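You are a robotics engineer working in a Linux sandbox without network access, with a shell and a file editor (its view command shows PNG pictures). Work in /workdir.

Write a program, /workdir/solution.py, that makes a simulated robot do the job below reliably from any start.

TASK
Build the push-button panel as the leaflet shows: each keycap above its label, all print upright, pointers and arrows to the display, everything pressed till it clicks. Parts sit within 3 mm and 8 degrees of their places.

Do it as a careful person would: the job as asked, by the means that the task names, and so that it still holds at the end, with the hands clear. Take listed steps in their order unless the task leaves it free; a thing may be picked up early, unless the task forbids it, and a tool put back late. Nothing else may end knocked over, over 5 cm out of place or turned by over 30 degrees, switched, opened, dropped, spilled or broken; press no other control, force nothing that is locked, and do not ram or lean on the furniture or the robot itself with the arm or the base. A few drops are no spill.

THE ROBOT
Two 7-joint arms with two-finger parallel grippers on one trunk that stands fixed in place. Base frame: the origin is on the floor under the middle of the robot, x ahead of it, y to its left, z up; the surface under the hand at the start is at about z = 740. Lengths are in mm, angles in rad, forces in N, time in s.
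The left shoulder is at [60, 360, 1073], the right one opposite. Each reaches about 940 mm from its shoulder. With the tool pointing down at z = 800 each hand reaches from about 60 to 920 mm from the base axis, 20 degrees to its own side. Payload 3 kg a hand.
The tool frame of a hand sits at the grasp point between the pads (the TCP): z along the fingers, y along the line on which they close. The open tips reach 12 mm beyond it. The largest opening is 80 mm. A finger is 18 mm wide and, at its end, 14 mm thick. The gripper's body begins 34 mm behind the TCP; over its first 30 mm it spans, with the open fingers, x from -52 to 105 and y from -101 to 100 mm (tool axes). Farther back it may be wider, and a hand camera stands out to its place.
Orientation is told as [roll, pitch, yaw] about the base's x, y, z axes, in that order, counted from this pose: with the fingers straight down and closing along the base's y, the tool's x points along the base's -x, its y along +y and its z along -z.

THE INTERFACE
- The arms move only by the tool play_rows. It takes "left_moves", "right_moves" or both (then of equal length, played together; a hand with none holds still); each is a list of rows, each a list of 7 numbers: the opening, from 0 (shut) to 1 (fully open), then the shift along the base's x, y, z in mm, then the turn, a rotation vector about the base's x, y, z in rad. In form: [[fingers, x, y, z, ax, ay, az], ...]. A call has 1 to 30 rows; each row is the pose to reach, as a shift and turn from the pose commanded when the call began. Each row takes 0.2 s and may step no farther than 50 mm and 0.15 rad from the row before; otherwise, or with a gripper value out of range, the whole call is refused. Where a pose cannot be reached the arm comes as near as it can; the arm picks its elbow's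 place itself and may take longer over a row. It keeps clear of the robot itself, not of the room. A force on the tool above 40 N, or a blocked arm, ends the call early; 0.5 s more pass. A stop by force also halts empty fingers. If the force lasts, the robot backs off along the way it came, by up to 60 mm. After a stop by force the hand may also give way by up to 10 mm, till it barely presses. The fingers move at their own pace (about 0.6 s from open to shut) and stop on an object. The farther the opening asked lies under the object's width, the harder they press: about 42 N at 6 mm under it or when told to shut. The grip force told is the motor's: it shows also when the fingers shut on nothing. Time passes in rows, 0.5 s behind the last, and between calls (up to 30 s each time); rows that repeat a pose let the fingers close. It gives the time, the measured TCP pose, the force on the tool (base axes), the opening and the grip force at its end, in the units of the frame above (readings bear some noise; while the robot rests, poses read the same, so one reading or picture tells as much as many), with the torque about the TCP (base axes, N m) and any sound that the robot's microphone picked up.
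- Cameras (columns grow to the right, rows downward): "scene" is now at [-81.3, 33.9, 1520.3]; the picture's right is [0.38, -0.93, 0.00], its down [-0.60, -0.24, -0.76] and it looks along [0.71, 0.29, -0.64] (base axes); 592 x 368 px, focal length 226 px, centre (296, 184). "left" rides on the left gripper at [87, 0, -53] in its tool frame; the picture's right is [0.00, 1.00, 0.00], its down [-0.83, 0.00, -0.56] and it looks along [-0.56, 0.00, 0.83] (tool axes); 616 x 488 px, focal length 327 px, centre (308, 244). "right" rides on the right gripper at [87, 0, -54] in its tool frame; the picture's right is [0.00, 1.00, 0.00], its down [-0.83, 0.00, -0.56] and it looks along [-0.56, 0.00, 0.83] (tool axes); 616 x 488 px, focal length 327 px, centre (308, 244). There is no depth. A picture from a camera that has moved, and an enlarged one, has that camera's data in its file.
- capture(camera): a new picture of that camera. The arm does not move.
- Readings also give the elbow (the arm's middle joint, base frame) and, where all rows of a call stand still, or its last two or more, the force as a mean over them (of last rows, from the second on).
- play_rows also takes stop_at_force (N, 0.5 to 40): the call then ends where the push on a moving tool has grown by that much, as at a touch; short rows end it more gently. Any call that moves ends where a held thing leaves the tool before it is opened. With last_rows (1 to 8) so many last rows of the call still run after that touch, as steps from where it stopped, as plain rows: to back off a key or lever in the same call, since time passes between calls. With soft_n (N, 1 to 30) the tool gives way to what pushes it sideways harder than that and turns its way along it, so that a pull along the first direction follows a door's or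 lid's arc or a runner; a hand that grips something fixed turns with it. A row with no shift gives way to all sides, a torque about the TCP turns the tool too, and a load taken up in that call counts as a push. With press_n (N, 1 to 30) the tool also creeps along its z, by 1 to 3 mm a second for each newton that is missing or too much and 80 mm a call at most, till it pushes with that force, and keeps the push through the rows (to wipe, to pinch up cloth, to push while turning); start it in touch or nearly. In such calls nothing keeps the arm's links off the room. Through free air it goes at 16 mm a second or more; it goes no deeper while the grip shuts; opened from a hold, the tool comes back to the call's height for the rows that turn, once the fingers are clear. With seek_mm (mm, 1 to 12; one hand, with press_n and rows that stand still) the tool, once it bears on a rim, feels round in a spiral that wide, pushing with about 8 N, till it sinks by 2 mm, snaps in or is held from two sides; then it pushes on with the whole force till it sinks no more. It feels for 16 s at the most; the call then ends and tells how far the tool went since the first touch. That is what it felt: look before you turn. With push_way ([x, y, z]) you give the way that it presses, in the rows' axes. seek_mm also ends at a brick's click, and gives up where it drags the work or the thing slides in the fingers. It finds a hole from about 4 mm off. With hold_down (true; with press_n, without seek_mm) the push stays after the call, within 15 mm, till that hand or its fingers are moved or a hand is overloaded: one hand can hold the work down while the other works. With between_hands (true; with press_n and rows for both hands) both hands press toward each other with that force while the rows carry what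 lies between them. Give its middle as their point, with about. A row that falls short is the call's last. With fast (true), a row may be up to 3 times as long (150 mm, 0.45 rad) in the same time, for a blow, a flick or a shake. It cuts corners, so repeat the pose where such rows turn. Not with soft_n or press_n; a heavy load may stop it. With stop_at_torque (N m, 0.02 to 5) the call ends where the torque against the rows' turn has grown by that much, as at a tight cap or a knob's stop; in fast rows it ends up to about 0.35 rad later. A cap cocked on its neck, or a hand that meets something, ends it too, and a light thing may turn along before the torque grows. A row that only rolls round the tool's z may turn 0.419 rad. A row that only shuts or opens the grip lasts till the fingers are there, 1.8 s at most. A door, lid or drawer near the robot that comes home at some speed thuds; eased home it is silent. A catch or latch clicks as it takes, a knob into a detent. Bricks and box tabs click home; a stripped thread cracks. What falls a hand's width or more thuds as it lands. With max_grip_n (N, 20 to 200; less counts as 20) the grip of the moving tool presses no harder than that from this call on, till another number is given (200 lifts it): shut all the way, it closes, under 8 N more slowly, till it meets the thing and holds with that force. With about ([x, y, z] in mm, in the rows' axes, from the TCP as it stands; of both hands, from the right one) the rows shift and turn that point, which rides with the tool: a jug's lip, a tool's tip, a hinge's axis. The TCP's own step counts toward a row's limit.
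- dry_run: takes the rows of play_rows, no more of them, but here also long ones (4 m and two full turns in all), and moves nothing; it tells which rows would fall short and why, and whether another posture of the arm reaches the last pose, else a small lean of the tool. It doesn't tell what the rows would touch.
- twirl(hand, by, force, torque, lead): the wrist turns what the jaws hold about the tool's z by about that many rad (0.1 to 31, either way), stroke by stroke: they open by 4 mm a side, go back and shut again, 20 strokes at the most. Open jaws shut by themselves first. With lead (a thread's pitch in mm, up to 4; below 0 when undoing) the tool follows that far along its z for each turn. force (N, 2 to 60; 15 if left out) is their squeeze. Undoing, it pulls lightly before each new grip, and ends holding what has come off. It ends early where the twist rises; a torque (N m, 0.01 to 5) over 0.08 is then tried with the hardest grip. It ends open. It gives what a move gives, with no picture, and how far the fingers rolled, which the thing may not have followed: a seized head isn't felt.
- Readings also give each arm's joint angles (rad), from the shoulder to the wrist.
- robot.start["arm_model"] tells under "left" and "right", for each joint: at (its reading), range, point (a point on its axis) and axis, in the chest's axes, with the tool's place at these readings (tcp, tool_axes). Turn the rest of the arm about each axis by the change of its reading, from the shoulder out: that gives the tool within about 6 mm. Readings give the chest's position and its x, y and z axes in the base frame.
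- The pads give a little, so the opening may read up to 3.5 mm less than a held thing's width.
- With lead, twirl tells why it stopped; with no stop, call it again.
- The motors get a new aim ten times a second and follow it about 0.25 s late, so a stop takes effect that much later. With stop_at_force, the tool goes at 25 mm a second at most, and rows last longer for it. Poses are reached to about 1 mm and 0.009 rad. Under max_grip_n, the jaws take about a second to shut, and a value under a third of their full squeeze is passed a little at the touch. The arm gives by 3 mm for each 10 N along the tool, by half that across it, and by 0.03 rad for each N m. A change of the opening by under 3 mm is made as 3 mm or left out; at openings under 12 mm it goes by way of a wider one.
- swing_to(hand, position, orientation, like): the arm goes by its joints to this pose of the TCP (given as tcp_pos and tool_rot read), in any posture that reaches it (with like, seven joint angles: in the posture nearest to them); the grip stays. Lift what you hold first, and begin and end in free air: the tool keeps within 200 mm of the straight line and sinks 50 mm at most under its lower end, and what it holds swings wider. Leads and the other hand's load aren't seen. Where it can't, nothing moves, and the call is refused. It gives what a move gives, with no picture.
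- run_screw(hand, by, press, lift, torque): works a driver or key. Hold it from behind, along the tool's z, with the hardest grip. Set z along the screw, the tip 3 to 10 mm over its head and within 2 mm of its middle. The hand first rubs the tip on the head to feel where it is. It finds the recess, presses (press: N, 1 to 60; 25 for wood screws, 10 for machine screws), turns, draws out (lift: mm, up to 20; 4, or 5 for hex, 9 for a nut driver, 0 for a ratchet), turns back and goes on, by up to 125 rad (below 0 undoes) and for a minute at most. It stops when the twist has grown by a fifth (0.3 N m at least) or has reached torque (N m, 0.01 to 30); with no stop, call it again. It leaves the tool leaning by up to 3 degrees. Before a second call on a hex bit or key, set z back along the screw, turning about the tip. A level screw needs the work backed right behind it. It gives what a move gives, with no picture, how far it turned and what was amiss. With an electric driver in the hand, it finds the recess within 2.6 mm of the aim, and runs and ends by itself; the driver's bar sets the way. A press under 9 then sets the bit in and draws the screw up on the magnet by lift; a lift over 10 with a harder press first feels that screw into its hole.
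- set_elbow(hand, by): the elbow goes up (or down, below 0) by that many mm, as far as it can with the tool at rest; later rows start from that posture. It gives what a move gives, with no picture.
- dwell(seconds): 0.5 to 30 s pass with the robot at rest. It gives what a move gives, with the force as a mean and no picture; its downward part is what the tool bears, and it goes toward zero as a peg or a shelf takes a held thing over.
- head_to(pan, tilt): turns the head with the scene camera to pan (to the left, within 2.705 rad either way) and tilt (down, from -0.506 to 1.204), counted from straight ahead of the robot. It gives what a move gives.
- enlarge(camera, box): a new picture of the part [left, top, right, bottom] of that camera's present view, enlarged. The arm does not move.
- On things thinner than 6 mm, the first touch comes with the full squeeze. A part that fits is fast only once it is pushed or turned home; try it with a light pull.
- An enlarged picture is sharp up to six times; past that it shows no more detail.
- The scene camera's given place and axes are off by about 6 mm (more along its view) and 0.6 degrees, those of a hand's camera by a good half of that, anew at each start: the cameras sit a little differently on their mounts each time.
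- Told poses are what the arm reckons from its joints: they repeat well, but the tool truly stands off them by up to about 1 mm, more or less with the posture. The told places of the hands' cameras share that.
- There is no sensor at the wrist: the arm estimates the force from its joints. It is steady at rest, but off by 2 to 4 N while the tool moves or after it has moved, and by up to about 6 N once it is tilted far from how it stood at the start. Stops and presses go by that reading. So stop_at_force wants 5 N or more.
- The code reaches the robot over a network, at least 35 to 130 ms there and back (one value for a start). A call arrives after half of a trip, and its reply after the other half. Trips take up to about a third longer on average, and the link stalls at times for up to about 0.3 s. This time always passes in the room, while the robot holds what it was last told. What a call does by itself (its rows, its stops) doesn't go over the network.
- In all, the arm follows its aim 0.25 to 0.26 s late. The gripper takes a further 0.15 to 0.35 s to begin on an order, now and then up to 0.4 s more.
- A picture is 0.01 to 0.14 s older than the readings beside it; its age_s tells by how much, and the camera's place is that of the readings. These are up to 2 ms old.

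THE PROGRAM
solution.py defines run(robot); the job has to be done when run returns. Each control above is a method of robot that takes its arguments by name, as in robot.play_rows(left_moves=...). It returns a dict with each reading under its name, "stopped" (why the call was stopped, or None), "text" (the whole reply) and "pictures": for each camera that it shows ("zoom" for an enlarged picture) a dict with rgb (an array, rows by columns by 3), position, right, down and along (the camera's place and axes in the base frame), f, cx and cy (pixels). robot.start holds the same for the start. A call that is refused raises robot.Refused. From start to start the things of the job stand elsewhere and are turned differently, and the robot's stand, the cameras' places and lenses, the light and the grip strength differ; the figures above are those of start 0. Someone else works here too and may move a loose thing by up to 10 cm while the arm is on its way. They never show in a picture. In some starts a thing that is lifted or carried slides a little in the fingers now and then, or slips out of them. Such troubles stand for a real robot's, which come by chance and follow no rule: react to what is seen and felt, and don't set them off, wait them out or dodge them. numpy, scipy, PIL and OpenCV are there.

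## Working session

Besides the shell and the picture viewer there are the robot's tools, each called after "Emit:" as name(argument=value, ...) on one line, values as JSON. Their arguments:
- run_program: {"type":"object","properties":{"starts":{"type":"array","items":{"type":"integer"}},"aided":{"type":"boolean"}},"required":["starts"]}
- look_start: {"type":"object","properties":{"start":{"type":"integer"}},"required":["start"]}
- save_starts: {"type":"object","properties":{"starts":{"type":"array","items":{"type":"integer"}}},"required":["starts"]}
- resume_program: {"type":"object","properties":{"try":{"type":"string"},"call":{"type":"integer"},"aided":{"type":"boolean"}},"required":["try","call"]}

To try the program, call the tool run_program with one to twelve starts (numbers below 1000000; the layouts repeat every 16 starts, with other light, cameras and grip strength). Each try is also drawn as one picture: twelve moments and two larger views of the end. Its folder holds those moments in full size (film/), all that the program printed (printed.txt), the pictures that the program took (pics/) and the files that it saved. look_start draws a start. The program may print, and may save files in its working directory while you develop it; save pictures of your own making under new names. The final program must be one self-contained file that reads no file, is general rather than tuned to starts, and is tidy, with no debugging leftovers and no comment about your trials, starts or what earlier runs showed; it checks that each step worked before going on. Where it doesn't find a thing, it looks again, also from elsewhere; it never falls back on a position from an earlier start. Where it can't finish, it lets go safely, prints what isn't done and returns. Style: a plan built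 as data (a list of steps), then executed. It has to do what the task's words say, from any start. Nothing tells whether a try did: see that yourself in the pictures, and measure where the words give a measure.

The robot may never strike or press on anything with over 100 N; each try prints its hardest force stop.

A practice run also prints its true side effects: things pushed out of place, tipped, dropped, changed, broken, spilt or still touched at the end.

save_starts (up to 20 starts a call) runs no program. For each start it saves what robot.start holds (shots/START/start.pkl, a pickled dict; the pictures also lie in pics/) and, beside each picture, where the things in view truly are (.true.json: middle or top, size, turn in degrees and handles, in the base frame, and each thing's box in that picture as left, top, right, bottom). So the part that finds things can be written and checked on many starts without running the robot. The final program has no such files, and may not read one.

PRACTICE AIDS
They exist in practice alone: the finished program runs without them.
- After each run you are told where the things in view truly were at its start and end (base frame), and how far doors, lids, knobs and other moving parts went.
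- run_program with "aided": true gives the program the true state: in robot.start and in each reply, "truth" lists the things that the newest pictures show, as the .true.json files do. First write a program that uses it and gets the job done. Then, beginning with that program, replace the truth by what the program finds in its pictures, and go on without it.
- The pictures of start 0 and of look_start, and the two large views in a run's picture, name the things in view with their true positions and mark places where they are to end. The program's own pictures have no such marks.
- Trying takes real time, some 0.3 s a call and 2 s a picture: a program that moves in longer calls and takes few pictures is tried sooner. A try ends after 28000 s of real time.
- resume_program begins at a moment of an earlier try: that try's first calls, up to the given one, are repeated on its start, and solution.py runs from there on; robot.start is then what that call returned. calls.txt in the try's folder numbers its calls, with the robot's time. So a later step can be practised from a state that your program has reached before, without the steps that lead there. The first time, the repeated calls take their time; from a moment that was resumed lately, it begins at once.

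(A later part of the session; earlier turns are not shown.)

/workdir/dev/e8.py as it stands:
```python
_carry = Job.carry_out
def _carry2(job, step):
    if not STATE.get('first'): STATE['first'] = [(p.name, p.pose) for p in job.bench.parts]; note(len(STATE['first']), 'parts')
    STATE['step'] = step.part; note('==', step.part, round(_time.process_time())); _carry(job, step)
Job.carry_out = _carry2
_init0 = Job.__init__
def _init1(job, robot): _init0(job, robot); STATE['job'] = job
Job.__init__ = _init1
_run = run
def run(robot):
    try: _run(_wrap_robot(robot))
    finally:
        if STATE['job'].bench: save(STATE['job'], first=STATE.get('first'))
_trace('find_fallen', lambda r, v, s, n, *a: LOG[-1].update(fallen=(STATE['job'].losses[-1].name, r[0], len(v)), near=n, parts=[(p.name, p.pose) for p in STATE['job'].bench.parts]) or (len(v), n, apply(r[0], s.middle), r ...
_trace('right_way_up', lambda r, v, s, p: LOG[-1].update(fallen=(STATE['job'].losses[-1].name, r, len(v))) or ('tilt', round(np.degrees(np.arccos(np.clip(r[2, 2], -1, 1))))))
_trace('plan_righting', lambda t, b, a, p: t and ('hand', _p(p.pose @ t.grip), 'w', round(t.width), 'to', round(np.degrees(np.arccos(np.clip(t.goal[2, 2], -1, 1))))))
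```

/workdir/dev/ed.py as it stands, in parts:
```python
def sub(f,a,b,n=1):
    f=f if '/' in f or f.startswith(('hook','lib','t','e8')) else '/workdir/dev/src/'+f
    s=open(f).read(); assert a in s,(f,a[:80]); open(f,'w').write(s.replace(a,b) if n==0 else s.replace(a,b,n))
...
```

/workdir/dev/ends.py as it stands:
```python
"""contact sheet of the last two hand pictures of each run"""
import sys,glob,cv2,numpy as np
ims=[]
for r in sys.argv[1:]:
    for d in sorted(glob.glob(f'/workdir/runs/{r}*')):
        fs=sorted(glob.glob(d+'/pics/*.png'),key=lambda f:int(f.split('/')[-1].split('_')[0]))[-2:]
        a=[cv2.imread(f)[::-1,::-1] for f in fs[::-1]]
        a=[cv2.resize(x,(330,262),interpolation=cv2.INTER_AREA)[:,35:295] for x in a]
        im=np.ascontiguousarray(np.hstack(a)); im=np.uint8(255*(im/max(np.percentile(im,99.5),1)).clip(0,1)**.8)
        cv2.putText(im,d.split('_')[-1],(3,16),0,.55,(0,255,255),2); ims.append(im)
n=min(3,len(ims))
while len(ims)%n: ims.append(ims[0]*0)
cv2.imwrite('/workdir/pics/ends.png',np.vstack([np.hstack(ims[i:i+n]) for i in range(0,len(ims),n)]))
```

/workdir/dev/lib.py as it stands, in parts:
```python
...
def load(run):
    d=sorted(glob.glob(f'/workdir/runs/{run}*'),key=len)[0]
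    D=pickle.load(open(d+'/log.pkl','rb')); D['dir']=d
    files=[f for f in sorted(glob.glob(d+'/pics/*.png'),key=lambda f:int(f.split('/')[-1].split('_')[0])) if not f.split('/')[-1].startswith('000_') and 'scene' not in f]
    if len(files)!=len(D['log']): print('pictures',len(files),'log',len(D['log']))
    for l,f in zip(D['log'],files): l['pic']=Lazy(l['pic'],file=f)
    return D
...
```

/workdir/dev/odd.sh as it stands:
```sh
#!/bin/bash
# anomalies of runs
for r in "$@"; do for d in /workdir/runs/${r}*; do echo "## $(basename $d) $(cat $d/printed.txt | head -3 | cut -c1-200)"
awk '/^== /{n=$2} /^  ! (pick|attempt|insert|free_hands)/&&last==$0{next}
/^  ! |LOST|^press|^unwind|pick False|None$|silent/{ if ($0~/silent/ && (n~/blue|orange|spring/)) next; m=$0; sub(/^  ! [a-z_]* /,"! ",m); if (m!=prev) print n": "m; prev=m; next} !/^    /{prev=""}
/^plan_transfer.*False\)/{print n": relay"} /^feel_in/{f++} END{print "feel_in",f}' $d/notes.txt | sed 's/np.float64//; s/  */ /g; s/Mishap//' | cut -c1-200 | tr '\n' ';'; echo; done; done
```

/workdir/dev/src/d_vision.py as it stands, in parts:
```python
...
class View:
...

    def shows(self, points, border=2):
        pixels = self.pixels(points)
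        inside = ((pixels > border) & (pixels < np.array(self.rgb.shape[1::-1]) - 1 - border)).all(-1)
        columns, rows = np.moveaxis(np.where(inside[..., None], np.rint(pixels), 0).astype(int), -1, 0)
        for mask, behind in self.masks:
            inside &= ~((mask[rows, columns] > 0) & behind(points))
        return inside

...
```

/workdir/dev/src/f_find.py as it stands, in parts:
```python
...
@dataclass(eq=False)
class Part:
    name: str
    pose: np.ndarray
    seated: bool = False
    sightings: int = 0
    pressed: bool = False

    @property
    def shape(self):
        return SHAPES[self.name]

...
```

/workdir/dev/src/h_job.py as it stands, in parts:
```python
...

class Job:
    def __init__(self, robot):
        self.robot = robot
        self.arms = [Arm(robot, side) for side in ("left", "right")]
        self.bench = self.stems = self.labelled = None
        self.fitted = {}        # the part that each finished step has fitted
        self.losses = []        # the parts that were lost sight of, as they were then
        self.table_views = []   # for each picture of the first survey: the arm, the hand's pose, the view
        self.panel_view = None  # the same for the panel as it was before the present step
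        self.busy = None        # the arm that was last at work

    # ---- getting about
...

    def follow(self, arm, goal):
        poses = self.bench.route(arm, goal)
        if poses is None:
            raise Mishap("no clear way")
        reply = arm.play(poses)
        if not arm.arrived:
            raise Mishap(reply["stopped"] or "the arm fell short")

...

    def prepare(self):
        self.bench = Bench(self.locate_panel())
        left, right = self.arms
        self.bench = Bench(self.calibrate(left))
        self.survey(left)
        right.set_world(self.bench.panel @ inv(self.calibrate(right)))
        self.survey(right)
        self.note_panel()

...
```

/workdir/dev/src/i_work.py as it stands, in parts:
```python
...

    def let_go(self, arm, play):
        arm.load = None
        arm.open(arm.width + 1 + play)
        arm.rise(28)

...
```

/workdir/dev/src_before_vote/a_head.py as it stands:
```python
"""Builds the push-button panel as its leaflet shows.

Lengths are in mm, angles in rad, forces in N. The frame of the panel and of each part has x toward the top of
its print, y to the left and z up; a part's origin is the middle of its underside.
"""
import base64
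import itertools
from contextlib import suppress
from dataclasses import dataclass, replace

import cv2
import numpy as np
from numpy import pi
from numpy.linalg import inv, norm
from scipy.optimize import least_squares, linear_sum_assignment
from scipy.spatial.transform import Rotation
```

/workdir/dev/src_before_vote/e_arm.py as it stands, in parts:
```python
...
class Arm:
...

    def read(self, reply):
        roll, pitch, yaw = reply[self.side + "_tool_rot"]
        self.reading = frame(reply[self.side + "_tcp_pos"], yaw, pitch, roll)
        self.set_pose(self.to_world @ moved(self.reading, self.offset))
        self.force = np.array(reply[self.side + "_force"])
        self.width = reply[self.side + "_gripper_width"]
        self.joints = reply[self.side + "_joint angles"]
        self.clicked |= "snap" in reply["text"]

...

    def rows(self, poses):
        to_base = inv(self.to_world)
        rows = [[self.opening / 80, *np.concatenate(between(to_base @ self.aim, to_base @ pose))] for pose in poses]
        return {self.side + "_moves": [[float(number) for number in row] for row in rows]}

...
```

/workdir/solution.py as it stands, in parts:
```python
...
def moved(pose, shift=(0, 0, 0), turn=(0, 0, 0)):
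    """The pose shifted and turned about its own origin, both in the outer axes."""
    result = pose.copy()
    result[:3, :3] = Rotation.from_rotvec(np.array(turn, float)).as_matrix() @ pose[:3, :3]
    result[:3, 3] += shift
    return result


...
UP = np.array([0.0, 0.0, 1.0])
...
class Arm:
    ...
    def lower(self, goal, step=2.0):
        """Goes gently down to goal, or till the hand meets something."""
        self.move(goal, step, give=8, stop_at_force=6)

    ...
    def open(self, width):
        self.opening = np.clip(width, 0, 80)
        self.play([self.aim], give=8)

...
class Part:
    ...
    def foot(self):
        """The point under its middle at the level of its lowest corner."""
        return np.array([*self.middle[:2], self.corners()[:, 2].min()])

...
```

```bash
cd /workdir/dev; python - <<'E'
from ed import *
sub('a_head.py','import Rotation\n\n','import Rotation\n\n\n')
sub('a_head.py','''"""Builds the push-button panel as its leaflet shows.

''','''"""Builds the push-button panel as its leaflet shows.

The robot sets both hand cameras by the panel's print, reads the labels and surveys the table. make_plan then lists the
steps, and Job carries them out: it takes a part, sees how it sits in the fingers, presses it home and checks it.

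''')
sub('e_arm.py','''    def rows(self, poses):
''','''    def rows(self, poses):
        """The poses as the robot takes them: as shifts and turns from the present aim."""
''')
sub('e_arm.py','''    def read(self, reply):
''','''    def read(self, reply):
        """Takes this arm's readings from a reply of the robot."""
''')
sub('d_vision.py','''    def shows(self, points, border=2):
''','''    def shows(self, points, border=2):
        """Which of the points lie in the picture and are not hidden."""
''')
sub('h_job.py','''    def follow(self, arm, goal):
''','''    def follow(self, arm, goal):
        """Takes a hand to the goal by a way that is clear of the things on the bench."""
''')
sub('h_job.py','''    def prepare(self):
''','''    def prepare(self):
        """Finds the panel, the cameras' true mounts and the parts."""
''')
sub('h_job.py','''class Job:
''','''class Job:
    """The robot at the bench, and how far the work has come."""

''')
sub('f_find.py','''class Part:
''','''class Part:
    """A part as last seen; sightings counts the close looks at it, pressed tells if fingertips have pressed it."""
''')
sub('i_work.py','''    def let_go(self, arm, play):
''','''    def let_go(self, arm, play):
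        """Opens the fingers by play beyond the part's width and draws them up."""
''')
E
tail -22 src/i_work.py; sed -n '/def find_panel/,/^def read_labels/p' src/f_find.py | head -3; python lint.py | head -4
```

```text
        for arm in self.arms:
            if arm.load:
                arm.lower(moved(arm.aim, (self.bench.table - arm.load.foot[2]) * UP))
                self.let_go(arm, 6)
            with suppress(Mishap):
                self.park(arm)


def run(robot):
    job, plan = Job(robot), []
    try:
        job.prepare()
        plan = make_plan(job.stems)
        for step in plan:
            job.carry_out(step)
        job.review()
    except (Mishap, robot.Refused) as trouble:
        print(f"Stopped: {trouble}.")
    if job.bench:
        job.finish()
    undone = [step.part for step in plan if step not in job.fitted] if plan else ["the whole panel"]
    print(f"Not done: {', '.join(undone)}." if undone else "The panel is built.")
def find_panel(view, near, reach, turn, rise):
    """The panel's pose within reach, turn and rise of a guess, and how much of it the picture bears out."""
    cell = 3.0 if reach > 60 else 2.0
unused ['run']
no docstring ['camera_pose', 'run', 'errors']
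1743 lines; long [] trailing []
22 '' ''  geometry '' 'def unit(v):'
```

```bash
cd /workdir/dev; python - <<'E'
from ed import *
sub('i_work.py','''                arm.lower(moved(arm.aim, (self.bench.table - arm.load.foot[2]) * UP))
''','''                with suppress(Mishap):
                    arm.lower(moved(arm.aim, (self.bench.table - arm.load.foot[2]) * UP))
''')
E
python build.py hook.py e8.py && python -c "
exec(open('/workdir/solution.py').read())"; python lint.py | head -3
```

```text
unused ['run']
no docstring ['camera_pose', 'run', 'errors']
1744 lines; long [] trailing []
```

Emit:
run_program(starts=[32,33,34,35,40,41,42,43,44,45,53,55])

```text
start 32: the program ran to its end; ended at 748 s after 673 calls; force stops 0; side effects: none; picture: runs/031_start32/film.png
truly, at the start (base frame, mm): time dial ring middle [509.0, 227.0, 744.0], turned -154.0 degrees; power dial ring middle [404.0, 365.0, 744.0], turned -127.0 degrees; button spring middle [796.0, 181.0, 746.0], turned -156.0 degrees; seven keycap middle [675.0, -131.0, 746.0], turned 104.0 degrees; start keycap middle [709.0, -205.0, 746.0], turned -88.0 degrees; two keycap middle [547.0, -186.0, 746.0], turned 66.0 degrees; four keycap middle [772.0, -141.0, 746.0], turned 125.0 degrees; nine keycap middle [581.0, -252.0, 746.0], turned 178.0 degrees; zero keycap middle [469.0, -38.0, 746.0], turned -134.0 degrees; stop keycap middle [788.0, 132.0, 746.0], turned -174.0 degrees; one keycap middle [732.0, -93.0, 746.0], turned 145.0 degrees; six keycap middle [511.0, 7.0, 746.0], turned -81.0 degrees; three keycap middle [456.0, 44.0, 746.0], turned 7.0 degrees; eight keycap middle [552.0, -70.0, 746.0], turned -98.0 degrees; five keycap middle [627.0, -154.0, 746.0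], turned 13.0 degrees; pointer knob middle [672.0, 318.0, 749.0], turned -5.0 degrees
truly, at the end (base frame, mm): time dial ring middle [667.0, 196.0, 764.0], turned -89.0 degrees; power dial ring middle [667.0, 136.0, 764.0], turned -90.0 degrees; seven keycap middle [652.0, 80.0, 769.0], turned -90.0 degrees; start keycap middle [617.0, 8.0, 769.0], turned -90.0 degrees; two keycap middle [722.0, 44.0, 769.0], turned -90.0 degrees; four keycap middle [687.0, 80.0, 769.0], turned -90.0 degrees; nine keycap middle [652.0, 8.0, 769.0], turned -90.0 degrees; zero keycap middle [617.0, 44.0, 769.0], turned -91.0 degrees; stop keycap middle [617.0, 80.0, 769.0], turned -89.0 degrees; one keycap middle [722.0, 80.0, 769.0], turned -89.0 degrees; six keycap middle [687.0, 8.0, 769.0], turned -90.0 degrees; three keycap middle [722.0, 8.0, 769.0], turned -90.0 degrees; eight keycap middle [652.0, 44.0, 769.0], turned -90.0 degrees; five keycap middle [687.0, 44.0, 769.0], turned -90.0 degrees; pointer knob middle [667.0, 136.0, 778.0], turned -90.0 degrees; pointer knob middle [667.0, 196.0, 778.0], turned -90.0 degrees
The panel is built.

start 33: the program ran to its end; ended at 836 s after 684 calls; force stops 0; side effects: none; picture: runs/031_start33/film.png
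truly, at the start (base frame, mm): time dial ring middle [816.0, 348.0, 744.0], turned 43.0 degrees; power dial ring middle [717.0, 282.0, 744.0], turned -147.0 degrees; button spring middle [809.0, 252.0, 746.0], turned 64.0 degrees; seven keycap middle [584.0, -198.0, 746.0], turned 158.0 degrees; start keycap middle [766.0, -187.0, 746.0], turned -136.0 degrees; two keycap middle [686.0, -169.0, 746.0], turned 175.0 degrees; four keycap middle [535.0, 93.0, 746.0], turned 67.0 degrees; nine keycap middle [559.0, -5.0, 746.0], turned 16.0 degrees; zero keycap middle [832.0, 119.0, 746.0], turned -158.0 degrees; stop keycap middle [433.0, -34.0, 746.0], turned -167.0 degrees; one keycap middle [469.0, -265.0, 746.0], turned 148.0 degrees; six keycap middle [813.0, -144.0, 746.0], turned 90.0 degrees; three keycap middle [559.0, -123.0, 746.0], turned -155.0 degrees; eight keycap middle [875.0, -281.0, 746.0], turned 135.0 degrees; five keycap middle [578.0, -69.0, 746.0], turned -165.0 degrees; pointer knob middle [474.0, 66.0, 749.0], turned -19.0 degrees
truly, at the end (base frame, mm): time dial ring middle [717.0, 147.0, 764.0], turned -90.0 degrees; power dial ring middle [717.0, 87.0, 764.0], turned -90.0 degrees; seven keycap middle [702.0, 31.0, 769.0], turned -91.0 degrees; start keycap middle [667.0, -41.0, 769.0], turned -90.0 degrees; two keycap middle [772.0, -5.0, 769.0], turned -90.0 degrees; four keycap middle [737.0, 31.0, 769.0], turned -90.0 degrees; nine keycap middle [702.0, -41.0, 769.0], turned -90.0 degrees; zero keycap middle [667.0, -5.0, 769.0], turned -90.0 degrees; stop keycap middle [667.0, 31.0, 769.0], turned -90.0 degrees; one keycap middle [772.0, 31.0, 769.0], turned -90.0 degrees; six keycap middle [737.0, -41.0, 769.0], turned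 -89.0 degrees; three keycap middle [772.0, -41.0, 769.0], turned -90.0 degrees; eight keycap middle [702.0, -5.0, 769.0], turned -90.0 degrees; five keycap middle [737.0, -5.0, 769.0], turned -90.0 degrees; pointer knob middle [717.0, 147.0, 778.0], turned -90.0 degrees; pointer knob middle [717.0, 87.0, 778.0], turned -90.0 degrees
The panel is built.

start 34: the program ran to its end; ended at 735 s after 653 calls; force stops 0; side effects: none; picture: runs/031_start34/film.png
truly, at the start (base frame, mm): time dial ring middle [447.0, 369.0, 744.0], turned -128.0 degrees; power dial ring middle [768.0, 387.0, 744.0], turned 65.0 degrees; button spring middle [444.0, 183.0, 746.0], turned 122.0 degrees; seven keycap middle [521.0, 18.0, 746.0], turned 5.0 degrees; start keycap middle [441.0, -74.0, 746.0], turned 79.0 degrees; two keycap middle [784.0, -133.0, 746.0], turned -117.0 degrees; four keycap middle [580.0, -52.0, 746.0], turned 105.0 degrees; nine keycap middle [834.0, -226.0, 746.0], turned -70.0 degrees; zero keycap middle [502.0, -205.0, 746.0], turned -100.0 degrees; stop keycap middle [789.0, -376.0, 746.0], turned -9.0 degrees; one keycap middle [483.0, -122.0, 746.0], turned 82.0 degrees; six keycap middle [689.0, -201.0, 746.0], turned 150.0 degrees; three keycap middle [462.0, -18.0, 746.0], turned -158.0 degrees; eight keycap middle [545.0, -227.0, 746.0], turned 127.0 degrees; five keycap middle [772.0, -319.0, 746.0], turned -29.0 degrees; pointer knob middle [927.0, 398.0, 749.0], turned -132.0 degrees
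truly, at the end (base frame, mm): time dial ring middle [716.0, 146.0, 764.0], turned -90.0 degrees; power dial ring middle [716.0, 86.0, 764.0], turned -90.0 degrees; seven keycap middle [701.0, 30.0, 769.0], turned -90.0 degrees; two keycap middle [771.0, -6.0, 769.0], turned -90.0 degrees; four keycap middle [736.0, 30.0, 769.0], turned -90.0 degrees; nine keycap middle [701.0, -42.0, 769.0], turned -90.0 degrees; stop keycap middle [666.0, 30.0, 769.0], turned -90.0 degrees; one keycap middle [771.0, 30.0, 769.0], turned -90.0 degrees; six keycap middle [736.0, -42.0, 769.0], turned -90.0 degrees; three keycap middle [771.0, -42.0, 769.0], turned -90.0 degrees; eight keycap middle [701.0, -6.0, 769.0], turned -90.0 degrees; five keycap middle [736.0, -6.0, 769.0], turned -89.0 degrees; pointer knob middle [716.0, 86.0, 778.0], turned -90.0 degrees; pointer knob middle [716.0, 146.0, 778.0], turned -90.0 degrees; clock display middle [767.0, 116.0, 766.0], turned -90.0 degrees; display bezel middle [767.0, 116.0, 767.0], turned 90.0 degrees
The panel is built.

start 35: the program ran to its end; ended at 705 s after 626 calls; force stops 0; side effects: none; picture: runs/031_start35/film.png
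truly, at the start (base frame, mm): time dial ring middle [524.0, -168.0, 744.0], turned 128.0 degrees; power dial ring middle [816.0, 348.0, 744.0], turned -100.0 degrees; button spring middle [639.0, 371.0, 746.0], turned -110.0 degrees; seven keycap middle [554.0, -88.0, 746.0], turned 7.0 degrees; start keycap middle [730.0, -388.0, 746.0], turned 21.0 degrees; two keycap middle [776.0, -237.0, 746.0], turned 74.0 degrees; four keycap middle [586.0, 33.0, 746.0], turned -22.0 degrees; nine keycap middle [891.0, -313.0, 746.0], turned 152.0 degrees; zero keycap middle [671.0, -234.0, 746.0], turned -158.0 degrees; stop keycap middle [562.0, -319.0, 746.0], turned 81.0 degrees; one keycap middle [595.0, -28.0, 746.0], turned -47.0 degrees; six keycap middle [616.0, -244.0, 746.0], turned -50.0 degrees; three keycap middle [736.0, -318.0, 746.0], turned 171.0 degrees; eight keycap middle [691.0, -310.0, 746.0], turned -32.0 degrees; five keycap middle [501.0, -311.0, 746.0], turned -79.0 degrees; pointer knob middle [576.0, 307.0, 749.0], turned -144.0 degrees
truly, at the end (base frame, mm): time dial ring middle [716.0, 46.0, 764.0], turned -90.0 degrees; power dial ring middle [716.0, -14.0, 764.0], turned -90.0 degrees; seven keycap middle [701.0, -70.0, 769.0], turned -90.0 degrees; two keycap middle [771.0, -106.0, 769.0], turned -90.0 degrees; four keycap middle [736.0, -70.0, 769.0], turned -90.0 degrees; nine keycap middle [701.0, -142.0, 769.0], turned -90.0 degrees; zero keycap middle [666.0, -106.0, 769.0], turned -90.0 degrees; stop keycap middle [666.0, -70.0, 769.0], turned -90.0 degrees; one keycap middle [771.0, -70.0, 769.0], turned -90.0 degrees; six keycap middle [736.0, -142.0, 769.0], turned -90.0 degrees; three keycap middle [771.0, -142.0, 769.0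], turned -90.0 degrees; pointer knob middle [716.0, -14.0, 778.0], turned -90.0 degrees; pointer knob middle [716.0, 46.0, 778.0], turned -91.0 degrees; clock display middle [767.0, 16.0, 766.0], turned -90.0 degrees; display bezel middle [767.0, 16.0, 767.0], turned 90.0 degrees; door button middle [658.0, 16.0, 769.0], turned -90.0 degrees
The panel is built.

start 40: the program ran to its end; ended at 787 s after 681 calls; force stops 0; side effects: none; picture: runs/031_start40/film.png
truly, at the start (base frame, mm): time dial ring middle [427.0, -74.0, 744.0], turned 173.0 degrees; power dial ring middle [648.0, 173.0, 744.0], turned 25.0 degrees; button spring middle [501.0, 355.0, 746.0], turned -12.0 degrees; seven keycap middle [492.0, -27.0, 746.0], turned -49.0 degrees; start keycap middle [743.0, -334.0, 746.0], turned 48.0 degrees; two keycap middle [510.0, -192.0, 746.0], turned -144.0 degrees; four keycap middle [577.0, -336.0, 746.0], turned -11.0 degrees; nine keycap middle [547.0, 47.0, 746.0], turned 22.0 degrees; zero keycap middle [529.0, -308.0, 746.0], turned 72.0 degrees; stop keycap middle [783.0, -272.0, 746.0], turned -26.0 degrees; one keycap middle [729.0, -425.0, 746.0], turned 58.0 degrees; six keycap middle [711.0, -264.0, 746.0], turned -66.0 degrees; three keycap middle [773.0, -215.0, 746.0], turned 82.0 degrees; eight keycap middle [509.0, -237.0, 746.0], turned -103.0 degrees; five keycap middle [782.0, -160.0, 746.0], turned -143.0 degrees; pointer knob middle [639.0, 291.0, 749.0], turned 7.0 degrees
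truly, at the end (base frame, mm): time dial ring middle [667.0, 46.0, 764.0], turned -89.0 degrees; power dial ring middle [667.0, -14.0, 764.0], turned -90.0 degrees; seven keycap middle [652.0, -70.0, 769.0], turned -90.0 degrees; start keycap middle [617.0, -142.0, 769.0], turned -89.0 degrees; two keycap middle [722.0, -106.0, 769.0], turned -89.0 degrees; four keycap middle [687.0, -70.0, 769.0], turned -90.0 degrees; nine keycap middle [652.0, -142.0, 769.0], turned -90.0 degrees; zero keycap middle [617.0, -106.0, 769.0], turned -90.0 degrees; stop keycap middle [617.0, -70.0, 769.0], turned -90.0 degrees; one keycap middle [722.0, -70.0, 769.0], turned -90.0 degrees; six keycap middle [687.0, -142.0, 769.0], turned -90.0 degrees; three keycap middle [722.0, -142.0, 769.0], turned -90.0 degrees; eight keycap middle [652.0, -106.0, 769.0], turned -90.0 degrees; five keycap middle [687.0, -106.0, 769.0], turned -90.0 degrees; pointer knob middle [667.0, 46.0, 778.0], turned -90.0 degrees; pointer knob middle [667.0, -14.0, 778.0], turned -90.0 degrees
The panel is built.

start 41: the program ran to its end; ended at 800 s after 675 calls; force stops 0; side effects: none; picture: runs/031_start41/film.png
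truly, at the start (base frame, mm): time dial ring middle [564.0, 125.0, 744.0], turned 75.0 degrees; power dial ring middle [890.0, 193.0, 744.0], turned 82.0 degrees; button spring middle [741.0, 230.0, 746.0], turned -144.0 degrees; seven keycap middle [588.0, -226.0, 746.0], turned 178.0 degrees; start keycap middle [771.0, -413.0, 746.0], turned -12.0 degrees; two keycap middle [474.0, -249.0, 746.0], turned 18.0 degrees; four keycap middle [657.0, -466.0, 746.0], turned 100.0 degrees; nine keycap middle [841.0, -83.0, 746.0], turned 21.0 degrees; zero keycap middle [489.0, -122.0, 746.0], turned -150.0 degrees; stop keycap middle [675.0, -358.0, 746.0], turned -98.0 degrees; one keycap middle [578.0, -133.0, 746.0], turned -123.0 degrees; six keycap middle [443.0, -191.0, 746.0], turned 104.0 degrees; three keycap middle [543.0, -379.0, 746.0], turned -122.0 degrees; eight keycap middle [545.0, -218.0, 746.0], turned -161.0 degrees; five keycap middle [847.0, -410.0, 746.0], turned 180.0 degrees; pointer knob middle [571.0, 18.0, 749.0], turned -111.0 degrees
truly, at the end (base frame, mm): time dial ring middle [716.0, -4.0, 764.0], turned -91.0 degrees; power dial ring middle [716.0, -64.0, 764.0], turned -91.0 degrees; button spring middle [658.0, -33.0, 766.0], turned -164.0 degrees; seven keycap middle [701.0, -120.0, 769.0], turned -90.0 degrees; start keycap middle [666.0, -192.0, 769.0], turned -89.0 degrees; two keycap middle [771.0, -156.0, 769.0], turned -90.0 degrees; four keycap middle [736.0, -120.0, 769.0], turned -90.0 degrees; nine keycap middle [701.0, -192.0, 769.0], turned -89.0 degrees; zero keycap middle [666.0, -156.0, 769.0], turned -90.0 degrees; stop keycap middle [666.0, -120.0, 769.0], turned -90.0 degrees; one keycap middle [771.0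, -120.0, 769.0], turned -90.0 degrees; six keycap middle [736.0, -192.0, 769.0], turned -90.0 degrees; three keycap middle [771.0, -192.0, 769.0], turned -91.0 degrees; eight keycap middle [701.0, -156.0, 769.0], turned -90.0 degrees; five keycap middle [736.0, -156.0, 769.0], turned -90.0 degrees; pointer knob middle [716.0, -64.0, 778.0], turned -90.0 degrees
The panel is built.

start 42: the program ran to its end; ended at 741 s after 712 calls; force stops 0; side effects: none; picture: runs/031_start42/film.png
truly, at the start (base frame, mm): time dial ring middle [527.0, 65.0, 744.0], turned 53.0 degrees; power dial ring middle [684.0, 196.0, 744.0], turned -92.0 degrees; button spring middle [745.0, 186.0, 746.0], turned -113.0 degrees; seven keycap middle [635.0, -276.0, 746.0], turned -145.0 degrees; start keycap middle [839.0, -332.0, 746.0], turned -86.0 degrees; two keycap middle [569.0, -325.0, 746.0], turned 121.0 degrees; four keycap middle [765.0, -359.0, 746.0], turned 139.0 degrees; nine keycap middle [494.0, -166.0, 746.0], turned 152.0 degrees; zero keycap middle [653.0, -229.0, 746.0], turned 119.0 degrees; stop keycap middle [829.0, -39.0, 746.0], turned 62.0 degrees; one keycap middle [547.0, -186.0, 746.0], turned 48.0 degrees; six keycap middle [541.0, -86.0, 746.0], turned 60.0 degrees; three keycap middle [774.0, -238.0, 746.0], turned -13.0 degrees; eight keycap middle [577.0, -387.0, 746.0], turned -173.0 degrees; five keycap middle [718.0, -326.0, 746.0], turned 70.0 degrees; pointer knob middle [564.0, 260.0, 749.0], turned -40.0 degrees
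truly, at the end (base frame, mm): time dial ring middle [717.0, 45.0, 764.0], turned -90.0 degrees; power dial ring middle [717.0, -15.0, 764.0], turned -90.0 degrees; seven keycap middle [701.0, -70.0, 769.0], turned -90.0 degrees; start keycap middle [666.0, -142.0, 769.0], turned -90.0 degrees; two keycap middle [771.0, -106.0, 769.0], turned -90.0 degrees; four keycap middle [736.0, -70.0, 769.0], turned -90.0 degrees; nine keycap middle [701.0, -142.0, 769.0], turned -90.0 degrees; zero keycap middle [666.0, -106.0, 769.0], turned -90.0 degrees; stop keycap middle [666.0, -70.0, 769.0], turned -90.0 degrees; one keycap middle [771.0, -70.0, 769.0], turned -90.0 degrees; six keycap middle [736.0, -142.0, 769.0], turned -91.0 degrees; three keycap middle [771.0, -142.0, 769.0], turned -90.0 degrees; eight keycap middle [701.0, -106.0, 769.0], turned -90.0 degrees; five keycap middle [736.0, -106.0, 769.0], turned -89.0 degrees; pointer knob middle [716.0, -14.0, 778.0], turned -91.0 degrees; pointer knob middle [716.0, 46.0, 778.0], turned -90.0 degrees
The panel is built.

start 43: the program ran to its end; ended at 744 s after 680 calls; force stops 0; side effects: none; picture: runs/031_start43/film.png
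truly, at the start (base frame, mm): time dial ring middle [586.0, 168.0, 744.0], turned -81.0 degrees; power dial ring middle [451.0, 246.0, 744.0], turned -139.0 degrees; button spring middle [564.0, 222.0, 746.0], turned 91.0 degrees; seven keycap middle [424.0, -118.0, 746.0], turned 177.0 degrees; start keycap middle [786.0, -266.0, 746.0], turned -130.0 degrees; two keycap middle [879.0, -300.0, 746.0], turned -44.0 degrees; four keycap middle [741.0, -401.0, 746.0], turned -76.0 degrees; nine keycap middle [553.0, -237.0, 746.0], turned 59.0 degrees; zero keycap middle [797.0, -464.0, 746.0], turned -36.0 degrees; stop keycap middle [441.0, -316.0, 746.0], turned 131.0 degrees; one keycap middle [589.0, -376.0, 746.0], turned -158.0 degrees; six keycap middle [541.0, -426.0, 746.0], turned 88.0 degrees; three keycap middle [666.0, -404.0, 746.0], turned 47.0 degrees; eight keycap middle [741.0, -270.0, 746.0], turned -21.0 degrees; five keycap middle [782.0, -172.0, 746.0], turned -26.0 degrees; pointer knob middle [508.0, 74.0, 749.0], turned 98.0 degrees
truly, at the end (base frame, mm): time dial ring middle [667.0, 46.0, 764.0], turned -90.0 degrees; power dial ring middle [666.0, -14.0, 764.0], turned -90.0 degrees; seven keycap middle [651.0, -70.0, 769.0], turned -90.0 degrees; start keycap middle [616.0, -142.0, 769.0], turned -90.0 degrees; two keycap middle [721.0, -106.0, 769.0], turned -90.0 degrees; four keycap middle [686.0, -70.0, 769.0], turned -90.0 degrees; nine keycap middle [651.0, -142.0, 769.0], turned -90.0 degrees; zero keycap middle [616.0, -106.0, 769.0], turned -90.0 degrees; stop keycap middle [616.0, -70.0, 769.0], turned -90.0 degrees; one keycap middle [721.0, -70.0, 769.0], turned -90.0 degrees; six keycap middle [686.0, -142.0,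 769.0], turned -90.0 degrees; three keycap middle [721.0, -142.0, 769.0], turned -90.0 degrees; eight keycap middle [651.0, -106.0, 769.0], turned -90.0 degrees; five keycap middle [686.0, -106.0, 769.0], turned -90.0 degrees; pointer knob middle [666.0, 46.0, 778.0], turned -90.0 degrees; pointer knob middle [666.0, -14.0, 778.0], turned -90.0 degrees
The panel is built.

start 44: the program ran to its end; ended at 702 s after 619 calls; force stops 0; side effects: none; picture: runs/031_start44/film.png
truly, at the start (base frame, mm): time dial ring middle [436.0, -10.0, 744.0], turned -111.0 degrees; power dial ring middle [678.0, 317.0, 744.0], turned -130.0 degrees; button spring middle [523.0, 209.0, 746.0], turned 17.0 degrees; seven keycap middle [478.0, -156.0, 746.0], turned -1.0 degrees; start keycap middle [519.0, -253.0, 746.0], turned -125.0 degrees; two keycap middle [624.0, -301.0, 746.0], turned 121.0 degrees; four keycap middle [784.0, -164.0, 746.0], turned 164.0 degrees; nine keycap middle [533.0, -365.0, 746.0], turned -3.0 degrees; zero keycap middle [642.0, -206.0, 746.0], turned 165.0 degrees; stop keycap middle [532.0, -49.0, 746.0], turned 148.0 degrees; one keycap middle [773.0, -369.0, 746.0], turned -53.0 degrees; six keycap middle [859.0, -278.0, 746.0], turned -10.0 degrees; three keycap middle [643.0, -378.0, 746.0], turned -93.0 degrees; eight keycap middle [590.0, -242.0, 746.0], turned 53.0 degrees; five keycap middle [684.0, -388.0, 746.0], turned 165.0 degrees; pointer knob middle [430.0, 281.0, 749.0], turned -75.0 degrees
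truly, at the end (base frame, mm): time dial ring middle [667.0, 97.0, 764.0], turned -90.0 degrees; power dial ring middle [667.0, 36.0, 764.0], turned -90.0 degrees; seven keycap middle [651.0, -20.0, 769.0], turned -90.0 degrees; start keycap middle [616.0, -92.0, 769.0], turned -90.0 degrees; two keycap middle [721.0, -56.0, 769.0], turned -90.0 degrees; four keycap middle [686.0, -20.0, 769.0], turned -90.0 degrees; nine keycap middle [651.0, -92.0, 769.0], turned -90.0 degrees; zero keycap middle [616.0, -56.0, 769.0], turned -90.0 degrees; stop keycap middle [616.0, -20.0, 769.0], turned -90.0 degrees; one keycap middle [721.0, -20.0, 769.0], turned -90.0 degrees; six keycap middle [686.0, -92.0, 769.0], turned -90.0 degrees; three keycap middle [721.0, -92.0, 769.0], turned -90.0 degrees; eight keycap middle [651.0, -56.0, 769.0], turned -90.0 degrees; five keycap middle [686.0, -56.0, 769.0], turned -90.0 degrees; pointer knob middle [666.0, 36.0, 778.0], turned -90.0 degrees; pointer knob middle [666.0, 96.0, 778.0], turned -89.0 degrees
The panel is built.

start 45: the program ran to its end; ended at 689 s after 664 calls; force stops 0; side effects: none; picture: runs/031_start45/film.png
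truly, at the start (base frame, mm): time dial ring middle [704.0, 299.0, 744.0], turned -91.0 degrees; power dial ring middle [459.0, 21.0, 744.0], turned 38.0 degrees; button spring middle [640.0, 310.0, 746.0], turned -104.0 degrees; seven keycap middle [400.0, -231.0, 746.0], turned -42.0 degrees; start keycap middle [665.0, -382.0, 746.0], turned -106.0 degrees; two keycap middle [580.0, -278.0, 746.0], turned -56.0 degrees; four keycap middle [674.0, -308.0, 746.0], turned 55.0 degrees; nine keycap middle [853.0, -346.0, 746.0], turned -158.0 degrees; zero keycap middle [754.0, -307.0, 746.0], turned -52.0 degrees; stop keycap middle [460.0, -176.0, 746.0], turned 174.0 degrees; one keycap middle [762.0, -358.0, 746.0], turned -162.0 degrees; six keycap middle [504.0, -141.0, 746.0], turned 163.0 degrees; three keycap middle [625.0, -265.0, 746.0], turned 23.0 degrees; eight keycap middle [576.0, -423.0, 746.0], turned 116.0 degrees; five keycap middle [505.0, -381.0, 746.0], turned -99.0 degrees; pointer knob middle [440.0, 303.0, 749.0], turned 160.0 degrees
truly, at the end (base frame, mm): time dial ring middle [666.0, 47.0, 764.0], turned -90.0 degrees; power dial ring middle [666.0, -14.0, 764.0], turned -90.0 degrees; seven keycap middle [651.0, -70.0, 769.0], turned -90.0 degrees; start keycap middle [617.0, -142.0, 769.0], turned -90.0 degrees; two keycap middle [721.0, -106.0, 769.0], turned -89.0 degrees; four keycap middle [686.0, -70.0, 769.0], turned -90.0 degrees; nine keycap middle [652.0, -142.0, 769.0], turned -90.0 degrees; zero keycap middle [616.0, -106.0, 769.0], turned -90.0 degrees; stop keycap middle [616.0, -70.0, 769.0], turned -89.0 degrees; one keycap middle [721.0, -70.0, 769.0], turned -90.0 degrees; six keycap middle [687.0, -142.0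, 769.0], turned -90.0 degrees; three keycap middle [722.0, -142.0, 769.0], turned -90.0 degrees; eight keycap middle [651.0, -106.0, 769.0], turned -90.0 degrees; five keycap middle [686.0, -106.0, 769.0], turned -89.0 degrees; pointer knob middle [666.0, -14.0, 778.0], turned -90.0 degrees; pointer knob middle [666.0, 46.0, 778.0], turned -90.0 degrees
The panel is built.

start 53: the program ran to its end; ended at 834 s after 695 calls; force stops 0; side effects: none; picture: runs/031_start53/film.png
truly, at the start (base frame, mm): time dial ring middle [757.0, 338.0, 744.0], turned 117.0 degrees; power dial ring middle [557.0, 502.0, 744.0], turned 114.0 degrees; button spring middle [884.0, 339.0, 746.0], turned -53.0 degrees; seven keycap middle [624.0, -122.0, 746.0], turned -27.0 degrees; start keycap middle [625.0, -210.0, 746.0], turned -4.0 degrees; two keycap middle [680.0, -82.0, 746.0], turned 12.0 degrees; four keycap middle [570.0, -292.0, 746.0], turned -75.0 degrees; nine keycap middle [498.0, -121.0, 746.0], turned 50.0 degrees; zero keycap middle [462.0, 44.0, 746.0], turned 171.0 degrees; stop keycap middle [564.0, -139.0, 746.0], turned -164.0 degrees; one keycap middle [458.0, -174.0, 746.0], turned 58.0 degrees; six keycap middle [721.0, -274.0, 746.0], turned -140.0 degrees; three keycap middle [793.0, -160.0, 746.0], turned 173.0 degrees; eight keycap middle [423.0, -106.0, 746.0], turned 82.0 degrees; five keycap middle [541.0, 83.0, 746.0], turned -69.0 degrees; pointer knob middle [468.0, 251.0, 749.0], turned -19.0 degrees
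truly, at the end (base frame, mm): time dial ring middle [666.0, 196.0, 764.0], turned -90.0 degrees; power dial ring middle [666.0, 136.0, 764.0], turned -90.0 degrees; seven keycap middle [650.0, 80.0, 769.0], turned -90.0 degrees; start keycap middle [615.0, 8.0, 769.0], turned -90.0 degrees; two keycap middle [720.0, 44.0, 769.0], turned -90.0 degrees; four keycap middle [685.0, 80.0, 769.0], turned -90.0 degrees; nine keycap middle [650.0, 8.0, 769.0], turned -90.0 degrees; zero keycap middle [615.0, 44.0, 769.0], turned -90.0 degrees; stop keycap middle [615.0, 80.0, 769.0], turned -90.0 degrees; one keycap middle [720.0, 80.0, 769.0], turned -90.0 degrees; six keycap middle [685.0, 8.0, 769.0], turned -90.0 degrees; three keycap middle [720.0, 8.0, 769.0], turned -90.0 degrees; eight keycap middle [650.0, 44.0, 769.0], turned -91.0 degrees; five keycap middle [685.0, 44.0, 769.0], turned -90.0 degrees; pointer knob middle [665.0, 136.0, 778.0], turned -89.0 degrees; pointer knob middle [665.0, 196.0, 778.0], turned -90.0 degrees
The panel is built.

start 55: the program ran to its end; ended at 760 s after 633 calls; force stops 0; side effects: none; picture: runs/031_start55/film.png
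truly, at the start (base frame, mm): time dial ring middle [476.0, 93.0, 744.0], turned -24.0 degrees; power dial ring middle [670.0, 266.0, 744.0], turned 110.0 degrees; seven keycap middle [455.0, -252.0, 746.0], turned 169.0 degrees; start keycap middle [530.0, -73.0, 746.0], turned 113.0 degrees; two keycap middle [608.0, -243.0, 746.0], turned -144.0 degrees; four keycap middle [672.0, -210.0, 746.0], turned 128.0 degrees; nine keycap middle [837.0, -369.0, 746.0], turned 177.0 degrees; zero keycap middle [438.0, -165.0, 746.0], turned 8.0 degrees; stop keycap middle [778.0, -333.0, 746.0], turned 130.0 degrees; one keycap middle [626.0, -169.0, 746.0], turned -149.0 degrees; six keycap middle [699.0, -357.0, 746.0], turned 154.0 degrees; three keycap middle [681.0, -288.0, 746.0], turned -73.0 degrees; eight keycap middle [556.0, -380.0, 746.0], turned -6.0 degrees; five keycap middle [754.0, -290.0, 746.0], turned -164.0 degrees; pointer knob middle [741.0, 193.0, 749.0], turned -116.0 degrees; pointer knob middle [555.0, 270.0, 749.0], turned 7.0 degrees
truly, at the end (base frame, mm): time dial ring middle [666.0, 95.0, 764.0], turned -90.0 degrees; power dial ring middle [667.0, 36.0, 764.0], turned -90.0 degrees; seven keycap middle [651.0, -20.0, 769.0], turned -90.0 degrees; start keycap middle [616.0, -92.0, 769.0], turned -90.0 degrees; two keycap middle [721.0, -56.0, 769.0], turned -90.0 degrees; four keycap middle [686.0, -20.0, 769.0], turned -90.0 degrees; stop keycap middle [616.0, -20.0, 769.0], turned -90.0 degrees; one keycap middle [721.0, -20.0, 769.0], turned -90.0 degrees; six keycap middle [686.0, -92.0, 769.0], turned -90.0 degrees; three keycap middle [721.0, -92.0, 769.0], turned -90.0 degrees; five keycap middle [686.0, -56.0, 769.0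], turned -90.0 degrees; pointer knob middle [666.0, 96.0, 778.0], turned -89.0 degrees; pointer knob middle [666.0, 36.0, 778.0], turned -90.0 degrees; clock display middle [717.0, 66.0, 766.0], turned -90.0 degrees; display bezel middle [717.0, 66.0, 767.0], turned 90.0 degrees; door button middle [608.0, 66.0, 769.0], turned -90.0 degrees
The panel is built.
```

```bash
cd /workdir/dev; ./odd.sh 031; python ends.py 031
```

```text
## 031_start32 The panel is built.
6: ! ('the fingers did not get round the 6');6: relay;STOP: relay;feel_in 7;
## 031_start33 The panel is built.
orange: ! ('the arm fell short');knob: ! ('the fingers did not get round the knob');OPEN: relay;OPEN: ! ('the OPEN sits badly in the fingers');6: relay;0: relay;feel_in 13;
## 031_start34 The panel is built.
knob: relay;feel_in 9;
## 031_start35 The panel is built.
9: relay;feel_in 11;
## 031_start40 The panel is built.
bezel: pick False False;blue: ! ('the blue ring is no longer there');1: ! ('the 1 is no longer there');3: relay;5: relay;feel_in 11;
## 031_start41 The panel is built.
orange: relay;9: relay;9: ! ('the fingers did not get round the 9');9: relay;feel_in 12;
## 031_start42 The panel is built.
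blue: pick False False;3: pick False False;4: pick False False;5: pick False False;5: ! ('the 5 does not go on');6: pick False False;7: pick False False;9: pick False False;STOP: relay;START: pick False False;feel_in 11;
## 031_start43 The panel is built.
display: ! ('the display is no longer there');OPEN: relay;2: relay;5: relay;feel_in 10;
## 031_start44 The panel is built.
display: ! ('the display is no longer there');feel_in 9;
## 031_start45 The panel is built.
display: relay;6: ! ('the 6 is no longer there');feel_in 9;
## 031_start53 The panel is built.
bezel: relay;spring: relay;spring: pick False False;8: ! ('the 8 does not go on');8: ! ('the 8 is no longer there');feel_in 12;
## 031_start55 The panel is built.
bezel: ! ('the bezel is no longer there');orange: LOST [669.74 235.05 788.63] 39.2 stopped in row 5 (left hand): the held thing left the tool; the commanded pose is now the measured one;orange: ! ('the orange ring has slipped out');orange: ! ('the arm fell short');feel_in 10;
```

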